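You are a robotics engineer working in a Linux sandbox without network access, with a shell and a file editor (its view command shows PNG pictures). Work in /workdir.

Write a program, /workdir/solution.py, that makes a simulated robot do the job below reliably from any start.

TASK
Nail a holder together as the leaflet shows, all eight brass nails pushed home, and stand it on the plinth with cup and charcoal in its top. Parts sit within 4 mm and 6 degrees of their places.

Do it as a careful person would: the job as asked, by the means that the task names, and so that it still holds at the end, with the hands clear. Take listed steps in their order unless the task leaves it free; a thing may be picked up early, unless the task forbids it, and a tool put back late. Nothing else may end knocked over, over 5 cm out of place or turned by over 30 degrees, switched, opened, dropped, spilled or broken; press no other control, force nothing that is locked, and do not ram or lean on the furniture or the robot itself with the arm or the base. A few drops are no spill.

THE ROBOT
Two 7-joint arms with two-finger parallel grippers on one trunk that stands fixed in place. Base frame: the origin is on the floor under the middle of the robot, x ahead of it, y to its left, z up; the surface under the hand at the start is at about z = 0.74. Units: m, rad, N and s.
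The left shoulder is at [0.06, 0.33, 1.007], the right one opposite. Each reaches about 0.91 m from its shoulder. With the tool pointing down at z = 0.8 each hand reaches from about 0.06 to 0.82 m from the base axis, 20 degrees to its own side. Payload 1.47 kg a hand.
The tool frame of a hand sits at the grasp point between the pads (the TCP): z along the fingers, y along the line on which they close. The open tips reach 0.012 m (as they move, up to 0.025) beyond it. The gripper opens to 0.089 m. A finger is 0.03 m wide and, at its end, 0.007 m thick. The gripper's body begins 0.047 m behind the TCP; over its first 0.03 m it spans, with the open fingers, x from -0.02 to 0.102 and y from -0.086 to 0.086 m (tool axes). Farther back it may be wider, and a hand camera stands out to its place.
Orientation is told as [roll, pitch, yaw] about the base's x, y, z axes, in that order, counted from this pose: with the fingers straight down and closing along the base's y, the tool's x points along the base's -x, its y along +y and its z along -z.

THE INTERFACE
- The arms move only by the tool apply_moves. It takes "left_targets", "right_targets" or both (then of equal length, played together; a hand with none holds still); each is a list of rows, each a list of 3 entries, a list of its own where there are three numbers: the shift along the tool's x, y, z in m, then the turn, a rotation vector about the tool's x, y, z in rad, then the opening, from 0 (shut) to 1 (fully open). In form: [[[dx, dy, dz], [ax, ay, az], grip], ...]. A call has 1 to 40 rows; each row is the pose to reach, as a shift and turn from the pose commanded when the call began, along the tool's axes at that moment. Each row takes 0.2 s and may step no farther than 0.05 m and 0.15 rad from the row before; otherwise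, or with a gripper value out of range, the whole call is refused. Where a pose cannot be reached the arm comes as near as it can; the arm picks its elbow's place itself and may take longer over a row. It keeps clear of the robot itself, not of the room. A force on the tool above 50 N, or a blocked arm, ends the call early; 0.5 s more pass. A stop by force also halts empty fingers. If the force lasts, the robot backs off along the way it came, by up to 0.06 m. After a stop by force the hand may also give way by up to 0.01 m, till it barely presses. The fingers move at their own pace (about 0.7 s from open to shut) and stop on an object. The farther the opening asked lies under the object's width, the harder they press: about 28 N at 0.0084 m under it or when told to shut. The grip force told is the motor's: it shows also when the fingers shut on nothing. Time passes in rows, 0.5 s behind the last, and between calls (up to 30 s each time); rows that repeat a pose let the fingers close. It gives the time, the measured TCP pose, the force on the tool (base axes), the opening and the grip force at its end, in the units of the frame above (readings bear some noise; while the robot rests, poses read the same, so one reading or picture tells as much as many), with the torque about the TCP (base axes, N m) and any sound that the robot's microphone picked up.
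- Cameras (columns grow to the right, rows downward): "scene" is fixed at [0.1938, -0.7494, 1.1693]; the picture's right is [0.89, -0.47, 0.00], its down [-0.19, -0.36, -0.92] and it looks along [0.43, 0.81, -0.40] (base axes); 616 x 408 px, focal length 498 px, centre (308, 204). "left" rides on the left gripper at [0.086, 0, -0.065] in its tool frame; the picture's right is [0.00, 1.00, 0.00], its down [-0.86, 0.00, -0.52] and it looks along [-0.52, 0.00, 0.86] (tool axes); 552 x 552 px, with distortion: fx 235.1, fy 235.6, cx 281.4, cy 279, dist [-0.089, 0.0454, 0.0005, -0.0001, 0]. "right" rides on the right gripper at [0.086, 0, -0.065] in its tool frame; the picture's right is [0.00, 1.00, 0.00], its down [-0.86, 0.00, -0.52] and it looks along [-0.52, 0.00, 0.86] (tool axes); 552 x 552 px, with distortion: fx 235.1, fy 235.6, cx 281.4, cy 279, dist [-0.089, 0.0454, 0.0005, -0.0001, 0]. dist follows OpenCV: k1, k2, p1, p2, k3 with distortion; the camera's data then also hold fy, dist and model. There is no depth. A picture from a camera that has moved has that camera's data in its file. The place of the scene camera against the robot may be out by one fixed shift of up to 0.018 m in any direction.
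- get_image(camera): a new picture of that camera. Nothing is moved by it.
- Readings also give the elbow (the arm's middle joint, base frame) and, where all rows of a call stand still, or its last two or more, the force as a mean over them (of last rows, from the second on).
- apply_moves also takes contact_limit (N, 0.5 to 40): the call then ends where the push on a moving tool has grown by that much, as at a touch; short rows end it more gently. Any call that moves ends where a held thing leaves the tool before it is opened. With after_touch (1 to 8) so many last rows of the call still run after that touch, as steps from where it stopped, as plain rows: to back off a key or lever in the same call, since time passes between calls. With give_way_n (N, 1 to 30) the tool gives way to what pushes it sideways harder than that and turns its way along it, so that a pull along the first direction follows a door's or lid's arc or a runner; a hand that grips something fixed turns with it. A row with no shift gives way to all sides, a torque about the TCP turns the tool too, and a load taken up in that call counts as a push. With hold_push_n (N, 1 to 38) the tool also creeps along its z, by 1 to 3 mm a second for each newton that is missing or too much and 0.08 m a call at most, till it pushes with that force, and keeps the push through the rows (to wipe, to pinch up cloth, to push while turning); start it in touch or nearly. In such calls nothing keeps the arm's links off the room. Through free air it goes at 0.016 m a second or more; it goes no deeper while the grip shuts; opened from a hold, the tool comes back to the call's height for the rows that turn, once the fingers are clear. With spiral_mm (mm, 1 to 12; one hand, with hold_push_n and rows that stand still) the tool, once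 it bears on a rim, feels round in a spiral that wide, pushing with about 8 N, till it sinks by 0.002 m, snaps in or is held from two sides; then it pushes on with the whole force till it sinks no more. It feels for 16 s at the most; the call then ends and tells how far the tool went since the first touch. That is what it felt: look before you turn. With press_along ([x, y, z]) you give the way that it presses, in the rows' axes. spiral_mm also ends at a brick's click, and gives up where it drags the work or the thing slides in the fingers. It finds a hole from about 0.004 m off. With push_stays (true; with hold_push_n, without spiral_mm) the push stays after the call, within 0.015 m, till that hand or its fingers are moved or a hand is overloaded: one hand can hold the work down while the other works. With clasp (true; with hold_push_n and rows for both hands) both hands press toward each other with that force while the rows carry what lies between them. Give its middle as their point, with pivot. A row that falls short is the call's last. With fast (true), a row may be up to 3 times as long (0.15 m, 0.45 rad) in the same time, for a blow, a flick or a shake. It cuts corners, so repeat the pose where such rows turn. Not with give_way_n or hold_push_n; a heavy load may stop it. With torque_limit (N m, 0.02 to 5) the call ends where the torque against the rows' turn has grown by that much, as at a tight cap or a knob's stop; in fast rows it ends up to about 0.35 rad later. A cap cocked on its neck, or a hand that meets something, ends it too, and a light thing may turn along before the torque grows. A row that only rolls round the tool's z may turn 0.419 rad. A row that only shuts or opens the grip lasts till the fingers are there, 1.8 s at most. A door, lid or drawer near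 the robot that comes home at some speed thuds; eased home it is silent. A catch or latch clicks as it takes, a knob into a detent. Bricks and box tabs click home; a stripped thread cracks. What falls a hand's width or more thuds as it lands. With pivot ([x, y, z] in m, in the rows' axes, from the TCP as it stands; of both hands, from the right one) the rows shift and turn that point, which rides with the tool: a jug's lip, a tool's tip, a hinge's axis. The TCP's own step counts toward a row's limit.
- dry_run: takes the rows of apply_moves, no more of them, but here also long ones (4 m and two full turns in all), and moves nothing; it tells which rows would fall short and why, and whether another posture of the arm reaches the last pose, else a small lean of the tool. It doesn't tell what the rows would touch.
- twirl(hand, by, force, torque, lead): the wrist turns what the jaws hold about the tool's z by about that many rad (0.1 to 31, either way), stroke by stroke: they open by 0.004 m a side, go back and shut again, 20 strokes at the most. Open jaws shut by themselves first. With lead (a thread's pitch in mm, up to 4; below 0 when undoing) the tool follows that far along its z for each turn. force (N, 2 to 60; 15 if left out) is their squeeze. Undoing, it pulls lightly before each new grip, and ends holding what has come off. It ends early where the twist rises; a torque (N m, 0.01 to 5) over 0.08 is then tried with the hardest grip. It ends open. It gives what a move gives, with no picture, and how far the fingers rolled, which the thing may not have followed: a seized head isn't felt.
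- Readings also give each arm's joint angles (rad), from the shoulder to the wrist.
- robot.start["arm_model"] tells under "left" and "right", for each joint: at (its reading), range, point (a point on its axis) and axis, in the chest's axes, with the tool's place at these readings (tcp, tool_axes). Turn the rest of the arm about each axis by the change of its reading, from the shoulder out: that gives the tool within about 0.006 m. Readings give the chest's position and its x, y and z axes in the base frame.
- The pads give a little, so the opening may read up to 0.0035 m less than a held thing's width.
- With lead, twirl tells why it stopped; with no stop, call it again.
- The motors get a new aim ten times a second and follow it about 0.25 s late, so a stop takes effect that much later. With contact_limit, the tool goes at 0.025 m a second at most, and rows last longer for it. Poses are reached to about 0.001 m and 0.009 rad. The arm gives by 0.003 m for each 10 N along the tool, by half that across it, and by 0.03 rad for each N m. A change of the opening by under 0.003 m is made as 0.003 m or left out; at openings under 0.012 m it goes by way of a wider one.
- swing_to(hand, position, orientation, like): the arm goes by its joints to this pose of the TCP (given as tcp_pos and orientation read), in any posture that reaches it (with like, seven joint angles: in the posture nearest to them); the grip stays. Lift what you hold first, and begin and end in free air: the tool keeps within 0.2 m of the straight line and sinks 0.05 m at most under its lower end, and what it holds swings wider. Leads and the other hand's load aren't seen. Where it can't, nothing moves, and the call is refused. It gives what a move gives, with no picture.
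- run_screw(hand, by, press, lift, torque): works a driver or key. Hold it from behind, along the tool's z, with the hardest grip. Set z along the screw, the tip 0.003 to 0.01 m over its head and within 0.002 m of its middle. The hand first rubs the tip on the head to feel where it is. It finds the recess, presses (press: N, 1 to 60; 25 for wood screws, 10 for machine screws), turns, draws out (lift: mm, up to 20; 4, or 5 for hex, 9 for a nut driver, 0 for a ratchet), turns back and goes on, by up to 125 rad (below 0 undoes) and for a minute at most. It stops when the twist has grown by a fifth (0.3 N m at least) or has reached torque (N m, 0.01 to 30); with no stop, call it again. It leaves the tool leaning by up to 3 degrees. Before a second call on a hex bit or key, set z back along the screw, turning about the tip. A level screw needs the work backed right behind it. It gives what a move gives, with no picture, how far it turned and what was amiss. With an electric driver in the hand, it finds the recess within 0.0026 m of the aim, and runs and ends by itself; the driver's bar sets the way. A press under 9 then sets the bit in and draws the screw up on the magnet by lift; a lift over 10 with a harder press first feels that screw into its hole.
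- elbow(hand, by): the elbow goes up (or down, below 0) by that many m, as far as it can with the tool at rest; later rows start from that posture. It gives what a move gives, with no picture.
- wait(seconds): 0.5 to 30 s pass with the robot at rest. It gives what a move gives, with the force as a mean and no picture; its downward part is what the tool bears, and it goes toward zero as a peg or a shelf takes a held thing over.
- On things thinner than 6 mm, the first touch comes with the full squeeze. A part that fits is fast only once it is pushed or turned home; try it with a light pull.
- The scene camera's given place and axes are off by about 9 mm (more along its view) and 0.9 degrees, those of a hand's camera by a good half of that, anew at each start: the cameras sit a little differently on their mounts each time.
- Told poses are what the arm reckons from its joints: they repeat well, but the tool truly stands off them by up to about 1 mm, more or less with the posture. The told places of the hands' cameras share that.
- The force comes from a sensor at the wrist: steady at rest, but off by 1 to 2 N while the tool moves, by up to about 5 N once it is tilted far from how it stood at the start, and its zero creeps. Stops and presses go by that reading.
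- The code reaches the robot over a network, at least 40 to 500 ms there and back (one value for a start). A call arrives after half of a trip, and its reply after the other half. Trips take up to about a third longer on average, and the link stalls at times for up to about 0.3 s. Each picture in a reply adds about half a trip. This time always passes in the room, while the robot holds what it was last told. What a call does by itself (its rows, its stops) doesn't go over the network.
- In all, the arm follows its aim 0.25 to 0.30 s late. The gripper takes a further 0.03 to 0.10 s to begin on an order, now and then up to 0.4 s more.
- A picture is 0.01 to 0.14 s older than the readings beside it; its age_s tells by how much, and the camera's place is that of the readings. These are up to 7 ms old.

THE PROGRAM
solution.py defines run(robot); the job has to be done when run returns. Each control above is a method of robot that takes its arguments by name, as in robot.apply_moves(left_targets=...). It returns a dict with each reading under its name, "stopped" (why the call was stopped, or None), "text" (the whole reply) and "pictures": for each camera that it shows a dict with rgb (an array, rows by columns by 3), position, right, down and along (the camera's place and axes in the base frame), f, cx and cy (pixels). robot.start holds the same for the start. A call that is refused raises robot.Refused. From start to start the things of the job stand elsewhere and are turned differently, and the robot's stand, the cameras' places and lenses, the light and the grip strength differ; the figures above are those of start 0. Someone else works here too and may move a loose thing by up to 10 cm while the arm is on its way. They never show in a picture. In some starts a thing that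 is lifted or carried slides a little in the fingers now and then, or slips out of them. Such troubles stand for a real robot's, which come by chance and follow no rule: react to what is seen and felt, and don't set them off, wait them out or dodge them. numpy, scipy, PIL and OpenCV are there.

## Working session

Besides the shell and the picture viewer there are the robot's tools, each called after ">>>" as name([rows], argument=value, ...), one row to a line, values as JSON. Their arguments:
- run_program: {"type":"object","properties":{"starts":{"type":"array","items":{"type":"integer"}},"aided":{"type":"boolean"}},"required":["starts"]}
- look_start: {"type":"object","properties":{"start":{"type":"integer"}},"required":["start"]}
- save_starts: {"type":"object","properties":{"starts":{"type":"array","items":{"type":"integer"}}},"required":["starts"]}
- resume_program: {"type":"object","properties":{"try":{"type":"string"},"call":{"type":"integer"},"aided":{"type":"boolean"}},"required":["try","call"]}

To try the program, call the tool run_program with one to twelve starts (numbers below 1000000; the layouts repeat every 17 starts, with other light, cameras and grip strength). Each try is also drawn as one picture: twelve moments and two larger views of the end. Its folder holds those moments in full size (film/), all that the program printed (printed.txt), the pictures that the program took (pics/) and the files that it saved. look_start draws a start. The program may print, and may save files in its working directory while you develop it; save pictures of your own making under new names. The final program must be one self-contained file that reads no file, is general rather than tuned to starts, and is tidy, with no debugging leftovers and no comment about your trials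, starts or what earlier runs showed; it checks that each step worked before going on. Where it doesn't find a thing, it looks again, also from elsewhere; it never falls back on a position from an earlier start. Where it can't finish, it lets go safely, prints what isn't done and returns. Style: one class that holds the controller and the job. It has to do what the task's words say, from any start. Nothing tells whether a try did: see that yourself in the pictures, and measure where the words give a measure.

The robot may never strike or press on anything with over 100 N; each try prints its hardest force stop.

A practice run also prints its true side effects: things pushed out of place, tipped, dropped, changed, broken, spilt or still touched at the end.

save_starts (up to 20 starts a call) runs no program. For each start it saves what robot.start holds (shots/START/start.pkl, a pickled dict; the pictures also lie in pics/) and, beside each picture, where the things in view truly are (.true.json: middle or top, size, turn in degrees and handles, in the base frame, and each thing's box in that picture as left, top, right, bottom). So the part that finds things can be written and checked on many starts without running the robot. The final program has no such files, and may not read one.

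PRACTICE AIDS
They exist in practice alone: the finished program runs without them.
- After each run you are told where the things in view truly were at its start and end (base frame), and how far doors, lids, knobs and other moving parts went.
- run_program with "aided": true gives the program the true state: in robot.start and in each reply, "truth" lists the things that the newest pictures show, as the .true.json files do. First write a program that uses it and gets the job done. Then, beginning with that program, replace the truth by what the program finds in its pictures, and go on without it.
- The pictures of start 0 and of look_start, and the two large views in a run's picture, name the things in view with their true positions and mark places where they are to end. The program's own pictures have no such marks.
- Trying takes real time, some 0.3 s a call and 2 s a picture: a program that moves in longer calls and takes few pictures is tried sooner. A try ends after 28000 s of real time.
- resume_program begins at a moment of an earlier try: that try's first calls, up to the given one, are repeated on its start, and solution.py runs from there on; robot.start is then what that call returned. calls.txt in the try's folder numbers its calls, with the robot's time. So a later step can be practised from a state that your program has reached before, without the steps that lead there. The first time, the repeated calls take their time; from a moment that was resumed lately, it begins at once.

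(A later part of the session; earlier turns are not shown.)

```bash
cd /workdir; cat src/g_find.py src/h_handle.py src/e_ways.py
```

```text
    # Finding

    def find_jig(self):
        view = self.picture(LEFT)
        for point in ((0.55, 0.1), (0.65, 0.25), (0.45, -0.05), None):
            guess = search([view], JIG, shift(z=TABLE_TOP), (0.3, -0.3), (0.9, 0.45), np.arange(-30, 31, 2) * DEG, 1, 4 * MM)[0][1]
            if jig_in(view, guess, 0.02, np.arange(-2, 3) * DEG)[1] > 0.45:
                return guess
            if point:
                view = self.look(LEFT, np.r_[point, TABLE_TOP], 0.42, 0)
        raise Trouble("the jig isn't to be seen")

    def survey(self):
        """Looks the table over, calibrates both cameras on the jig and finds the things."""
        jig = self.find_jig()
        self.note("jig", JIG, jig)
        self.note("borders", BORDERS, jig)
        self.note("unseen", union(box((-300, 400), (-600, 600), (0, 90)), moved(LEAFLET, shift(0.1))), jig)
        views = {LEFT: [], RIGHT: []}
        for hand, x, y, distance, yaw in SURVEY:
            views[hand].append(self.look(hand, carry(jig, [x, y, 0.02]), distance, yaw * DEG + 0.4 * self.variety))
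        jigs = []
        for hand in (RIGHT, LEFT):
            nearest = sorted(views[hand], key=lambda view: norm(view.camera[:2, 3] - jig[:2, 3]))[:4]
            jig, agreement, self.correction[hand] = calibrated(nearest, jig)
            jigs.append(jig)
            self.log("calibrated", hand, agreement, jig, self.correction[hand])  #dev
            if agreement < 0.5:
                raise Trouble(f"the {hand} camera can't be calibrated on the jig")
            for view in views[hand]:
                view.camera = view.told @ self.correction[hand]
                view.free = free_of_hand(view, 2.5 * MM)
        del self.things["unseen"]
        jig = shift(*np.mean(jigs, 0)[:3, 3]) @ turn(z=heading(np.mean(jigs, 0)))
        self.note("jig", JIG, jig)
        self.note("borders", BORDERS, jig)
        views = views[LEFT] + views[RIGHT]
        foot = search(views, LEAFLET, shift(z=TABLE_TOP), carry(jig, [0.05, -0.2, 0]), carry(jig, [0.25, 0.2, 0]),
                      heading(jig) + np.arange(-10, 11, 2) * DEG, 1, 5 * MM)[0][1]
        self.note("leaflet", LEAFLET, fit_pose(views, LEAFLET, foot, LYING, solids_at(JIG, jig))[0])
        for name in ("keyhole panel 1", "keyhole panel 2", "side panel 1", "side panel 2", "plinth", "nail block", "cup", "charcoal"):
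            self.locate(name, views, *(jig[:2, 3] + TABLE))
        for name, (shape, panel) in STANDS.items():
            first, second = self.things[panel + " 1"].pose, self.things[panel + " 2"].pose
            self.note(name, shape, shift(*(first[:2, 3] + second[:2, 3]) / 2, TABLE_TOP) @ turn(z=heading(first)))
        self.locate_nails(views, *(jig[:2, 3] + TABLE))

    def locate(self, name, views, low, high):
        """Searches the views for a thing that rests in its usual way between two corners."""
        kind, others, best = KINDS[name.rstrip(" 12")], self.others(name, *STANDS), 0.2
        for score, pose in search(views, kind.shape, shift(z=TABLE_TOP) @ kind.rest, low, high, kind.yaws, 10):
            if score * 0.95 > best:
                pose, agreement, _ = fit_pose(views, kind.shape, pose, LYING, solids_of(others), (4, 2, 1.5))
                if score * agreement > best and gaps(carry(pose, core_of(kind.shape)), others).min() > 0:
                    best = score * agreement
                    self.note(name, kind.shape, pose)
        self.log("located", name, best, self.things[name].pose if best > 0.2 else None)  #dev
        if best <= 0.2:
            raise Trouble(f"the {name} isn't to be seen")

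    def is_new(self, point):
        """Whether a point is off the known nails, loose or driven."""
        holes = np.vstack([carry(self.things["jig"].pose @ bay @ FACE_PLACE, HOLES) for bay in (BAY_A, BAY_B)])
        return gaps(point[None], self.loose_nails())[0] > 3 * MM and (norm(holes[:-self.nails_left] - point) > 8 * MM).all()

    def new_brass(self, views, low, high):
        """Where the views show brass between two corners that isn't a known nail."""
        solids = solids_of([item for item in self.others("table") if item.shape is not NAIL])
        for plainness, spot in brass_spots(views, solids, low, high):
            if self.is_new(spot):
                yield plainness, spot, solids

    def note_nail(self, kind, pose):
        self.nails_seen += 1
        return self.note(f"{kind} {self.nails_seen}", NAIL, pose)

    def locate_nails(self, views, low, high):
        for plainness, spot, solids in self.new_brass(views, low, high):
            if len(self.loose_nails()) < self.nails_left and plainness > 0.09:
                pose, like = resting_nail(views, spot, solids, LYING_NAILS)
                self.log("nail", plainness, like, pose)  #dev
                if like * plainness > 0.085:
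                    self.note_nail("nail", pose)

    def looks_at(self, points, distance=0.25, yaws=()):
        """Views of as many of the points as a free hand can look at."""
        views = []
        for point, yaw in zip(points, [*yaws, *self.chance.uniform(0.5, 1.5, len(points)) * np.pi]):
            hand = min(OTHER, key=lambda hand: norm(point - self.arm[hand].point[0]) + bool(self.load[hand]))
            with contextlib.suppress(NoWay):
                self.make_way(OTHER[hand], shift(*point) @ shift(z=distance - 0.07) @ DOWN)
                self.set_fingers(hand, WIDE_OPEN)
                views.append(self.look(hand, point, distance, yaw))
        if not views:
            raise Trouble("no hand can look there")
        return views

    def lookouts(self, place=None):
        """Views with the corners of the area that they cover: first round a place, if given, then of the whole table."""
        jig = self.things["jig"].pose
        if place is not None:
            middle = np.clip(place[:2], *(jig[:2, 3] + TABLE * 0.8))
            points = at_height(middle + np.array(circle(0.085, 5)) + self.chance.normal(0, 0.01, (5, 2)), TABLE_TOP + 0.02)
            yield self.looks_at(points), middle - 0.2, middle + 0.2
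        points = carry(jig, [(x, y, 0.02) for y in np.linspace(-0.42, 0.38, 7) for x in (-0.15, 0, 0.17) if x <= 0 or abs(y) > 0.25])
        yield self.looks_at(points + self.chance.normal(0, 0.01, points.shape)), *(jig[:2, 3] + TABLE * 1.05)

    def find_nail(self, place=None):
        """Looks for one more nail, with a close look at everything that might be one."""
        for views, low, high in self.lookouts(place):
            for plainness, spot, solids in itertools.islice(self.new_brass(views, low, high), 3 + self.variety):
                yaws = (np.arange(4) + self.chance.uniform()) * np.pi / 2
                near = self.looks_at([spot - 0.045 * turn(z=yaw)[:3, 0] for yaw in yaws], 0.15, yaws)
                pose, like = fallen_nail(near, spot, solids, self.chance)
                self.log("fallen nail", plainness, spot / MM, like, pose)  #dev
                if like > 0.6 and self.is_new(pose[:3, 3]):
                    return self.note_nail("fallen nail", pose)
        raise Trouble("a nail isn't to be seen")

    def find_again(self, item):
        """Looks for a thing that has been moved or has fallen, and gives it as it now lies."""
        if item.shape is NAIL:
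            del self.things[item.name]
            return self.find_nail(item.pose[:3, 3])
        item.lost, others = True, self.others(item.name)
        sunk = [shift(z=-depth) @ item.pose for depth in np.arange(0, item.pose[2, 3] - TABLE_TOP, 6 * MM)]
        for views, low, high in self.lookouts(item.pose[:3, 3]):
            resting = [pose for _, pose in search(views, item.shape, shift(z=TABLE_TOP) @ item.kind.rest, low, high, item.kind.yaws, 6)]
            fits = [weighed_fit(views, item.shape, pose, LYING, others, 1.05) for pose in [item.pose] + resting]
            fits += [weighed_fit(views, item.shape, pose, LOOSE, others, 1)
                     for pose in [self.taken_from] + sunk + search_fallen(views, item.shape, others, low, high, self.chance)]
            pose, merit = max(fits, key=lambda fit: fit[1])
            self.log("found", item.name, merit, pose, np.array([fit[1] for fit in fits]).round(2))  #dev
            if merit > 0.55 - 0.02 * self.variety:
                return self.note(item.name, item.shape, pose)
        raise Trouble(f"the {item.name} isn't to be seen")

    # Choosing hands and grips

    def ways(self, item, poses, grips, putting=False, hands=(LEFT, RIGHT)):
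        """The ways in which a hand can hold a thing at any of the (cost, pose) pairs, the best first."""
        ways, others = [], self.others(item.name, "table")
        for grip in sorted(grips, key=lambda grip: grip.cost):
            if sum(way.cost < grip.cost for way in ways) > 60 and not putting:
                break
            rise, opening = (grip.rise, grip.release) if putting else (np.eye(4), grip.opening)
            tools = np.array([rise @ pose @ grip.tool for _, pose in poses])
            possible = clearance(tools, opening, [self.things["table"]]) > -MM
            if not possible.any() or clearance([grip.tool], opening, [thing("", item.shape, np.eye(4))])[0] < -MM:
                continue
            for (cost, pose), tool, room in zip(itertools.compress(poses, possible), tools[possible], access(tools[possible], opening, others)):
                for hand in hands if room > 0 else ():
                    crossing = 7 * max(-SIDE[hand] * tool[1, 3] - 0.05, 0) + 30 * max(0.36 - norm(tool[:2, 3] - self.arm[OTHER[hand]].point[0, :2]), 0)
                    effort = self.plan(hand, [ways_out(tool), tool], haste=0.1 * (self.load[hand] is item))[0]
                    if effort < np.inf:
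                        ways.append(SimpleNamespace(cost=cost + grip.cost + squeeze(room) + crossing + effort, hand=hand, grip=grip, pose=pose))
        return sorted(ways, key=lambda way: way.cost)

    def picks(self, item, grips):
        """The ways to pick a thing up, or the way in which it is held. A nail is rather laid elsewhere than taken awkwardly."""
        holds = [SimpleNamespace(cost=0, hand=hand, grip=item.grip) for hand in OTHER if self.load[hand] is item]
        return holds or [way for way in self.ways(item, [(0, item.pose @ twin) for twin in item.kind.twins], grips)
                         if item.shape is not NAIL or way.cost < 8 + self.variety]

    def choose(self, item, targets):
        """The best ways to hold a thing one after the other, from picking it up to having it at a target."""
        for first, between, last in ((item.kind.grips, [], item.kind.grips), (item.kind.all_grips, item.kind.between, item.kind.last)):
            chains = [[pick] for pick in self.picks(item, first)]
            chains += [[pick, SimpleNamespace(cost=grip.cost, hand=OTHER[pick.hand], grip=grip)]
                       for pick, in chains for grip in between if can_pass(pick.grip, grip)]
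            last = [*last, item.grip] if item.grip and item.shape is not NAIL else last
            puts = {(put.hand, id(put.grip)): put for put in self.ways(item, targets, last if chains else [], True)[::-1]}
            chains = [chain + [put] for chain in chains for put in puts.values() if put.hand != chain[-1].hand or put.grip is chain[-1].grip]
            best = self.cheapest([(sum(way.cost for way in chain) + 4 * sum(a.hand != b.hand for a, b in zip(chain, chain[1:])), chain) for chain in chains],
                                 lambda chain: 0 if chain[-2].hand == chain[-1].hand or can_pass(chain[-2].grip, chain[-1].grip) else np.inf)
            if best:
                return best
        return None

    def best_target(self, hand, targets):
        """The one of the (cost, pose) targets that a hand can best bring its load to."""
        load = self.load[hand]
        ways = self.ways(load, targets, [load.grip], True, [hand])
        if not ways:
            raise Trouble(f"there is no room to put the {load.name}")
        return self.cheapest([(way.cost, way.pose) for way in ways])

    def open_spots(self, item, count):
        """(Cost, point) pairs on the table that both hands reach well, with room for a thing and away from the edge."""
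        jig = self.things["jig"].pose
        grid = ground_grid(TABLE[0] + 0.05, TABLE[1] - 0.05, 0.01).reshape(-1, 2)
        points = carry(jig, at_height(grid, 0.005))
        room = gaps(points, self.others(item.name, "table")) - min(item.size, 0.06)
        far = np.max([norm(points[:, :2] - arm.point[0, :2]) for arm in self.arm.values()], 0)
        costs = (15 * norm(points[:, :2] - HANDY) + 150 * (0.04 - room).clip(0) + 30 * (TABLE[0, 0] + 0.11 - grid[:, 0]).clip(0)
                 + 100 * (far - 0.72).clip(0) + np.where(room > 0.015, 0, np.inf))
        spots = []
        while len(spots) < count and costs.min() < np.inf:
            spots.append((costs.min(), at_height(points[costs.argmin(), :2], TABLE_TOP)))
            costs[norm(points - spots[-1][1]) < 0.07] = np.inf
        return spots

    def meeting(self, giver, grip, first):
        """Where a hand best holds out its load for its partner to come by way of a first pose and take it with a grip."""
        taker, load = OTHER[giver], self.load[giver]
        relative = load.pose @ grip.tool
        upright = turn_between(unit(relative[:3, 2] - [0, 0, 1]) * SIDE[giver], [0, 1, 0]) @ shift(*-carry(relative, [0, 0, 0.02]))
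        spots = self.open_spots(load, 5)
        spots += [(spots[0][0] + 8, (self.things["jig"].pose[0, 3] + x, 0, TABLE_TOP)) for x in (-0.14, -0.05)]
        options = []
        for (cost, spot), z, yaw, roll, pitch in itertools.product(spots, (0.06, 0.1, 0.15, 0.21, 0.28), both_ways(25), both_ways(25), range(0, 360, 30)):
            pose = shift(*spot) @ shift(z=z) @ turn(z=yaw * DEG) @ turn(x=roll * DEG) @ turn(y=pitch * DEG) @ upright
            pointing = pose[:3, 2] + (pose @ relative)[:3, 2]
            options.append((cost / 2 + 12 * z + (abs(yaw) + abs(roll)) / 80 + norm(pointing) - pointing @ [0.4, 0, -0.9], pose))

        def judge(pose):
            taking = [pose @ load.pose @ first, pose @ relative]
            if clearance([pose], load.width, self.others(), load)[0] < 0.03 or clearance(taking, grip.opening, self.others()).min() < 0.03:
                return np.inf
            cost = self.plan(giver, [pose, pose @ shift(z=-0.07)], haste=0.04)[0]
            return cost + self.plan(taker, taking, haste=0.01)[0] - 1.5 if cost < np.inf else cost

        pose = self.cheapest(options, judge)
        if pose is None:
            raise Trouble(f"the hands can't meet to pass the {load.name}")
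        return pose

    def strain(self, poses):
        """The cost of poses that are too far for either arm."""
        return 500 * max(min(max(overreach(arm, pose) for pose in poses) for arm in self.arm.values()) + 0.02, 0)

    def best_pinch(self, item):
        """The best way to catch a nail in a tight place, however it then sits in the fingers."""
        def stance(numbers):
            roll, lean, yaw, aside, off, opening = numbers
            tool = turn(z=yaw) @ turn(roll, lean) @ DOWN
            tips, lowest = carry(tool, (aside, off * opening, tip_reach(opening))), carry(tool, hand_probes(round(opening / MM))[0])[:, 2].min()
            return placed(tool, (*(head - tips)[:2], body[:, 2].min() - lowest)), opening

        def fault(numbers):
            tool, opening = stance(numbers)
            aside, _, depth = (carry(inverse(tool), head) - (0, 0, tip_reach(opening))) / MM
            cover = min(-depth, 15.5 - abs(aside), 0.85 * (13 - abs(aside)) - 0.53 * depth)
            return (squeeze(access(shift(z=2 * MM) @ tool[None], opening, others)[0]) + squeeze(1.5 * gaps(body, [hand_at(tool, opening)]).min() - MM)
                    + max(4.5 - cover, 0) ** 2 + 4 * (tool[:3, 1] @ item.pose[:3, 2]) ** 2 + 20 * abs(numbers[0]) + 40 * opening + self.strain([tool]))

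        head, others, ways = item.pose[:3, 3], self.others(item.name, "table"), []
        body = carry(item.pose, np.vstack([NAIL.corners, NAIL_BALLS[:, :3]]))
        for yaw in np.arange(8) * np.pi / 4:
            bounds = [(-0.15, 0.15), (-0.7, 0.7), (yaw, yaw + 0.8), (-0.016, 0.016), (-0.4, 0.4), (0.012, 0.036)]
            best = differential_evolution(fault, bounds, maxiter=40, popsize=5, rng=self.chance, polish=False)
            tool, opening = stance(best.x)
            grip = grips_at(inverse(item.pose) @ shift(z=1.5 * MM) @ tool @ shift(z=tip_reach(12 * MM)), 12, opening / MM, cost=best.fun, play=11)[0]
            ways += self.ways(item, [(0, item.pose)], [grip])
            self.log("pinch?", best.fun, tool @ DOWN, best.x[3:] * (1000, 1, 1000), [round(way.cost, 1) for way in ways if way.grip is grip])  #dev
        return self.cheapest([(way.cost, way) for way in ways if way.grip.cost < 25])

    def best_push(self, item):
        """The hand, its pose from the thing's middle and the way with which shut finger tips best push a thing toward the open."""
        def stroke(numbers):
            roll, lean, yaw, bearing, aside, back, far = numbers
            tool = turn(roll, lean) @ turn(z=yaw) @ DOWN
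            tips = carry(tool, hand_probes(0)[0])
            lowest = np.r_[np.average(tips[:, :2], 0, np.exp(-tips[:, 2] / (4 * MM))), tips[:, 2].min() - body[:, 2].min()]
            start, end = carry(turn(z=bearing), [(-back, aside, 0), (far - back, aside, 0)])
            return shift(*start - lowest) @ tool, end - start

        def stages(tool, way):
            return [shift(*middle + part * way + (0, 0, 2 * MM)) @ tool for part in np.linspace(0, 1, 9)]

        def fault(numbers):
            tool, way = stroke(numbers)
            tools = stages(tool, way)
            touch = gaps(body - np.linspace(0, way, 20)[:, None], [hand_at(shift(z=-2 * MM) @ tool, 0)]).min(1)
            shove = way * np.maximum.accumulate(touch < 0).mean()
            free = gaps(middle + body * (1, 1, 0.3) + np.linspace(0, shove, 4)[1:, None], others).min(1)
            return (squeeze(min(clearance(tools, 0, others).min(), 2 * touch[0])) + self.strain(tools[::8]) + 4 * norm(numbers[:2])
                    + 6 * abs(numbers[4]) / item.size + 300 * max(0.035 - norm(shove), 0) + 20 * (not shove.any())
                    + 300 * (0.03 - free).clip(0).mean() + (-free).clip(0).sum() / MM + 100 * (norm((middle + shove)[:2] - HANDY) - norm(middle[:2] - HANDY)))

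        def judge(option):
            hand, tool, way = option
            tools = stages(tool, way)
            return self.plan(hand, [shift(z=0.07) @ tools[0], *tools[::8]])[0] if clearance(tools, 0, others).min() > 0 else np.inf

        middle, others, options = item.pose[:3, 3], self.others(item.name, "table"), []
        body = carry(item.pose, np.vstack([item.shape.corners, edge_samples(item.shape, item.size / 5).points])) - middle
        for bearing in np.arange(8) * np.pi / 4:
            bounds = [(-0.7, 0.7), (-0.7, 0.7), (-4, 4), (bearing, bearing + 0.8), (-item.size, item.size), (0, item.size + 0.02), (0.01, 0.06)]
            best = differential_evolution(fault, bounds, maxiter=40, popsize=5, rng=self.chance, polish=False)
            options += [(best.fun, (hand, *stroke(best.x))) for hand in OTHER]
            self.log("push?", best.fun, stroke(best.x)[0] @ DOWN, stroke(best.x)[1] / MM, best.x[4])  #dev
        best = self.cheapest(options, judge)
        if not best:
            raise Trouble(f"there is no way to shift the {item.name}")
        return best


# Ways to hold the things. A grip has the tool's pose in the thing's frame, the width held with its play,
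# the openings to come and to leave with, and how far above its place the fingers keep the thing.

def grips_at(frame, width, opening, leans=(0,), cost=0.0, strain=3.0, release=None, rise=0, play=None):
    """Grips whose finger tips go as deep as a frame's origin, along its z, and close along its y."""
    grips = []
    for lean, half_turn in itertools.product(np.array(leans) * DEG, (0, np.pi)):
        back = (11 * abs(np.sin(lean)) - 4 * (1 - np.cos(lean))) * MM
        tool = frame @ shift(z=-back) @ turn(y=lean) @ turn(z=half_turn) @ shift(z=-tip_reach(width * MM))
        grips.append(SimpleNamespace(tool=tool, width=width * MM, play=(play or 0.6 + width / 16) * MM, rise=at_mm(z=rise),
                                     opening=min(opening * MM, WIDE_OPEN), release=min((release or opening) * MM, WIDE_OPEN),
                                     cost=cost + strain * abs(lean)))
    return grips


def both_ways(*angles):
    return [0] + [side * angle for angle in angles for side in (-1, 1)]


def edge_grips(place, depth):
    """On the faces of a side panel, over its upper edge."""
    return [grip for x in (0, -20, -35) for grip in
            grips_at(place @ at_mm(x, 0, half_depth(x) - depth) @ DOWN, THICK, 24, both_ways(10, 20, 30), -x / 25)]


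def face_panel_grips():
    return grips_at(at_mm(-24, 0, 1.2 - THICK / 2) @ DOWN, 2 * half_width(-9), 89, both_ways(5, 10), strain=12)


def body_grips(place):
    """Across the holder, from over a keyhole panel."""
    return grips_at(place @ at_mm(-26, 0, half_depth(-26) + THICK - 26) @ DOWN, 2 * half_width(-11), 89, both_ways(10, 20, 30))


def wall_grips():
    """On a wall of the holder, from its wide end."""
    walls = SIDE_PLACES + [side @ FACE_PLACE @ ON_EDGE for side in (np.eye(4), OVER)]
    return [grip for wall in walls for grip in grips_at(wall @ at_mm(40) @ turn(y=-90 * DEG), THICK, 22, both_ways(10, 20, 30))]


def cup_grips():
    return (grips_at(at_mm(z=33) @ DOWN, 71, 86, both_ways(8, 14, 20), 4, release=77, rise=9) +
            grips_at(at_mm(z=27) @ turn(z=90 * DEG) @ DOWN, 84, 89, both_ways(8, 16)))


def grips_round(spans, beyond):
    """From all sides on each (frame, width), closing along the frame's y, with the tips so many mm beyond its origin."""
    return [grip for (frame, width), angle in itertools.product(spans, np.arange(16) * np.pi / 8)
            for grip in grips_at(frame @ turn(y=angle) @ at_mm(z=beyond), width, width + 13, cost=3 + 30 * abs(frame[0, 3]))]


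def panel_grips(half, xs, place=np.eye(4)):
    """All round a panel that lies in the x-z plane of its place: on its faces, and across it at each x."""
    faces = [at_mm(x, 0, side * (half(x) - 10)) for x in (-50, -15, 15, 50) for side in (-1, 1)] + [at_mm(-55), at_mm(55)]
    return (grips_round([(place @ frame, THICK) for frame in faces], 8) +
            grips_round([(place @ at_mm(x) @ ON_EDGE, 2 * half(x + 12)) for x in xs], 2.6))


def tube_grips(depth):
    """All round the trough or the holder: across its width, and across its depth, which is so much more than a side panel's."""
    return grips_round([(at_mm(-26, 0, z), 2 * half_width(-13)) for z in (-18, 18)] +
                       [(at_mm(x, y, THICK - depth / 2) @ ON_EDGE, 2 * half_depth(x + 13) + depth) for x in (-25, 10) for y in (-32, 32)], 10)


def shank_grips():
    """On the shank of a nail that lies level, with the head standing out."""
    return [grip for roll in np.array(both_ways(5)) * DEG for grip in
            grips_at(turn(z=roll) @ at_mm(3.7 - 11 * abs(roll), 0, 22.5) @ turn(y=90 * DEG), 2, 8, cost=8 * abs(roll))]


def head_grips():
    """On a nail's head from behind."""
    return [grip for lean in both_ways(8, 16, 24) for grip in
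            grips_at(turn(z=90 * DEG) @ at_mm(z=4.5 + 11 * abs(np.sin(lean * DEG))), 9, 16, [lean], strain=6)]


def point_grips():
    """On a nail's shank from its point, with the leading corner of the fingers."""
    return [grip for lean in np.array(both_ways(20, 40)) * DEG for grip in
            grips_at(at_mm(z=12) @ DOWN @ turn(y=lean) @ at_mm(9 * np.sign(lean), 0, 3 - 2 * abs(lean)), 2, 14, cost=1)]


def rim_grips():
    """From above on the head of a lying nail, with the leading corner of the fingers, so that the shank stands out."""
    spots = [(lean, 11.5, lean / 20) for lean in (0, 6, 12, 20)] + [(0, 13.5, 2), (-2.5, 13, 3)]
    grips = []
    for skew, (lean, aside, cost) in itertools.product(np.array(both_ways(10, 20, 30)) * DEG, spots):
        slant = abs(np.sin(skew))
        frame = turn(z=-90 * DEG) @ turn(x=skew) @ turn(y=(90 + lean) * DEG) @ at_mm(min(aside, 13.5 - 7 * slant), 0, 3.2)
        grips += grips_at(frame, 9.5, 15.5, cost=2 + cost + 5 * slant, play=2.5)
    return grips


def kind_of(shape, rest=np.eye(4), period=360, flips=False, grips=(), more=(), first=(), between=()):
    """A kind of thing: how it rests, after how many degrees it looks the same, and whether it does so when turned over.

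    It has its usual grips and more for when these won't do. Others only serve to pick it up or to pass it on.
    """
    twins = [turn(z=yaw * DEG) @ side for yaw in range(0, 180, period) for side in (np.eye(4), OVER)[:1 + flips]]
    return SimpleNamespace(shape=shape, rest=rest, yaws=np.arange(0, period, 4) * DEG, twins=twins, grips=grips,
                           last=[*grips, *more], between=between, all_grips=[*grips, *more, *between, *first])


KINDS = {
    "leaflet": kind_of(LEAFLET),
    "nail block": kind_of(NAIL_BLOCK, period=180),
    "plinth": kind_of(PLINTH, period=180),
    "cup": kind_of(CUP, period=180, grips=cup_grips(), more=grips_round([(at_mm(z=26), 70), (at_mm(z=14) @ turn(z=90 * DEG), 53)], 7)),
    "charcoal": kind_of(CHARCOAL, CHARCOAL_REST, 20, True, grips_at(DOWN, 33, 44, both_ways(8, 14, 19), release=36, rise=13),
                        grips_round([(np.eye(4), 33), (at_mm(10) @ ON_EDGE, 16)], 3)),
    "side panel": kind_of(SIDE_PANEL, SIDE_REST, 360, True, edge_grips(np.eye(4), 19), panel_grips(half_depth, (-45, 0, 45))),
    "keyhole panel": kind_of(FACE_PANEL, FACE_REST, 360, True, face_panel_grips(), panel_grips(half_width, (-55, -18), ON_EDGE)),
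    "nail": kind_of(NAIL, period=90, grips=head_grips() + shank_grips(), first=rim_grips(), between=point_grips()),
    "fallen nail": kind_of(NAIL, period=15, grips=head_grips(), first=rim_grips(), between=point_grips()),
    "trough": kind_of(TROUGH, grips=body_grips(np.eye(4)) + [g for place in SIDE_PLACES for g in edge_grips(place @ OVER, 25)],
                      more=tube_grips(THICK)),
    "holder": kind_of(HOLDER, grips=body_grips(np.eye(4)) + body_grips(OVER) + wall_grips(), more=tube_grips(2 * THICK)),
}

# How far a fit may move a pose along and about the base axes, or for a held thing the tool's axes.
LYING = [0.01, 0.01, 0.001, 0.002, 0.002, 0.1]
LOOSE = [0.01, 0.01, 0.01, 0.1, 0.1, 0.1]
PINCHED = [0.01, 0.001, 0.01, 0.005, 0.15, 0.02]
SPANNED = [0.01, 0.002, 0.01, 0.005, 0.15, 0.1]
SUNK = [0.0003, 0.002, 0.01, 0.005, 0.15, 0.1]
TURNED = [0.01, 0.003, 0.01, 0.02, 0.8, 0.05]
SLIGHT = [0.003, 0.003, 0.003, 0.003, 0.003, 0.006]
SEATED = [0.002, 0.002, 0.002, 0.02, 0.02, 0.02]

# The first looks over the table: hand, place from the jig's middle, distance and yaw.
SURVEY = [(RIGHT, -0.1, -0.33, 0.25, 0), (RIGHT, 0.11, -0.36, 0.25, 180), (RIGHT, 0, -0.3, 0.25, 90),
          (LEFT, -0.1, 0.02, 0.26, 0), (LEFT, 0, 0, 0.25, 90), (LEFT, -0.04, 0.04, 0.25, 180), (LEFT, 0, 0.05, 0.25, 270),
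          (LEFT, -0.04, 0.3, 0.27, 270), (LEFT, -0.04, 0.33, 0.29, 180),
          (RIGHT, -0.04, -0.15, 0.25, 90), (RIGHT, -0.11, -0.08, 0.25, 180), (RIGHT, -0.11, -0.12, 0.25, 290)]
```

```bash
cd /workdir; for d in runs/033_* runs/03[012]*; do echo "$d: $(ls $d | wc -l)"; done; cat dev/hooks.py dev/x_all.py dev/build.py; df -h /workdir | tail -1; free -m; nproc
```

```text
runs/033_start104: 0
runs/033_start121: 0
runs/033_start71: 0
runs/033_start73: 0
runs/033_start74: 0
runs/033_start76: 0
runs/033_start80: 0
runs/033_start81: 0
runs/033_start84: 0
runs/033_start87: 0
runs/033_start90: 0
runs/033_start97: 0
runs/030_start16: 0
runs/031_start6: 0
runs/032_start4: 0


import warnings; warnings.simplefilter('ignore')
import pickle as _pk, time as _time, sys, traceback as _tb
np.set_printoptions(suppress=True, linewidth=250)
_LOG = open('log.txt', 'w'); _T0 = _time.time(); _N = [0]
def _fmt(a):
    if isinstance(a, np.ndarray):
        if a.shape == (4, 4): return '<%s %s>' % (_fmt((a[:3, 3] / MM).round(1)), _fmt((Rotation.from_matrix(a[:3, :3]).as_euler('xyz') / DEG).round(1)))
        return '[' + ' '.join('%g' % round(float(x), 4) for x in a.ravel()) + ']'
    if isinstance(a, (float, np.floating)): return '%g' % round(float(a), 4)
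    return str(a)
def _log(self, *a):
    _LOG.write('#%d %.0fs ' % (getattr(self.robot, 'n', 0), self.readings['clock']) + ' '.join(_fmt(x) for x in a) + '\n'); _LOG.flush()
def _trace(self, tag, hand):
    r = self.readings; m = self.measured(hand)
    extra = [l for l in r['text'].splitlines() if not l.startswith(('left_', 'right_', 'clock', 'chest', 'left joints', 'right joints'))]
    self.log('  .', tag, hand[0], m @ DOWN, 'e', ((m[:3, 3] - self.aim[hand][:3, 3]) / MM).round(1), 'F', self.force(hand), 'w', round(self.width(hand) / MM, 1), r[hand + '_finger_force'], *(['q', self.joints(hand).round(1)] if tag == 'swing' else []), *[e.replace('the force on the tool changed by as much as was asked; the commanded pose now lies on the row\'s line, as far along as the tool got', 'CONTACT') for e in extra])
def _keep(self, hand, picture, view):
    p = dict(picture); p.update(cam=hand, name=sys._getframe(2).f_code.co_name + '<' + sys._getframe(3).f_code.co_name, camera=view.camera, tool=view.tool, width=view.width, truth=self.robot.truth, call=self.robot.n, aim=dict(self.aim), widths={h: self.width(h) for h in OTHER},
             things={k: v.pose for k, v in self.things.items()}, load={h: (l.name, l.pose) if l else None for h, l in self.load.items()})
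    _pk.dump(p, open('p%03d.pkl' % _N[0], 'wb')); view.n = _N[0]; self.log('  . pic', _N[0], hand[0], p['name']); _N[0] += 1
Job.log, Job.trace, Job.keep = _log, _trace, _keep
class _Spy:
    def __init__(s, robot): s.r = robot; s.start = robot.start; s.Refused = robot.Refused; s.n = 0; s.truth = None
    def __getattr__(s, name):
        def call(**k):
            out = getattr(s.r, name)(**k)
            s.n += 1
            if name == 'get_image': s.truth = out.get('truth')
            return out
        return call
import io as _io, base64 as _b64
def _named():
    d = {k: v for k, v in globals().items() if isinstance(v, SimpleNamespace) and k.isupper()}
    for k, v in KINDS.items():
        d['kind ' + k] = v
        for i, g in enumerate(v.all_grips): d['grip %s %d' % (k, i)] = g
    return d
def _save(self, label):
    ids = {id(v): k for k, v in _named().items()}
    class P(_pk.Pickler):
        def persistent_id(s, o): return ids.get(id(o))
    with open('state%04d.pkl' % self.robot.n, 'wb') as f: P(f).dump({k: v for k, v in vars(self).items() if k != 'robot'})
    self.log('=== STATE', self.robot.n, label)
def _restore(self, text, n):
    names = _named()
    class U(_pk.Unpickler):
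        def persistent_load(s, k): return names[k]
    vars(self).update(U(_io.BytesIO(_b64.b64decode(text))).load()); self.robot.n = n
Job.save = _save
def _job(robot):
    if '_STATE' not in globals(): return Job(_Spy(robot))
    self = Job.__new__(Job); self.robot = _Spy(robot); _restore(self, *_STATE); return self
def run(robot):
    self=_job(robot)
    try: self.work()
    except Exception: print(_tb.format_exc()[-700:])
    print('real',round(_time.time()-_T0),'cpu',round(_time.process_time()))
import glob,sys,base64
src=''.join(open(f).read() for f in sorted(glob.glob('/workdir/src/[a-z]_*.py')))
if len(sys.argv)>1 and sys.argv[1]=='final':
    src=''.join(l for l in src.splitlines(True) if not l.rstrip().endswith('#dev'))
else:
    src+=open('/workdir/dev/hooks.py').read()
    for f in sys.argv[1:]:
        if f.endswith('.pkl'): src+='_STATE = (%r, %d)\n'%(base64.b64encode(open(f,'rb').read()).decode(),int(f[-8:-4]))
        else: src+=open(f).read()
open('/workdir/solution.py','w').write(src); compile(src,'solution.py','exec'); print('built',len(src.splitlines()))
import symtable,builtins
_src=open('/workdir/solution.py').read(); _top=symtable.symtable(_src,'s','exec'); _g={s.get_name() for s in _top.get_symbols() if s.is_assigned() or s.is_imported() or s.is_namespace()}; _used=set()
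def _walk(t):
    for s in t.get_symbols():
        if s.is_global() and s.is_referenced():
            _used.add(s.get_name())
            if s.get_name() not in _g and not hasattr(builtins,s.get_name()) and s.get_name()!='_STATE': print('UNDEFINED',s.get_name(),'in',t.get_name())
    for c in t.get_children(): _walk(c)
_walk(_top); print('unused:',sorted(n for n in _g-_used if not n.startswith('_') and n!='run'))
import re as _re
_defs=set(_re.findall(r'^    def (\w+)',_src,_re.M))|set(_re.findall(r'self\.(\w+)(?:, self\.\w+)* (?:=|in range)',_src))|set(_re.findall(r', self\.(\w+) =',_src))|{'log','trace','keep','save','done'}
print('unknown attrs:',sorted(set(_re.findall(r'self\.(\w+)',_src))-_defs))
/dev/vda        252G  6.1G   76G   8% /
               total        used        free      shared  buff/cache   available
Mem:            3987         352        3611          13         257        3634
Swap:              0           0           0
2
```

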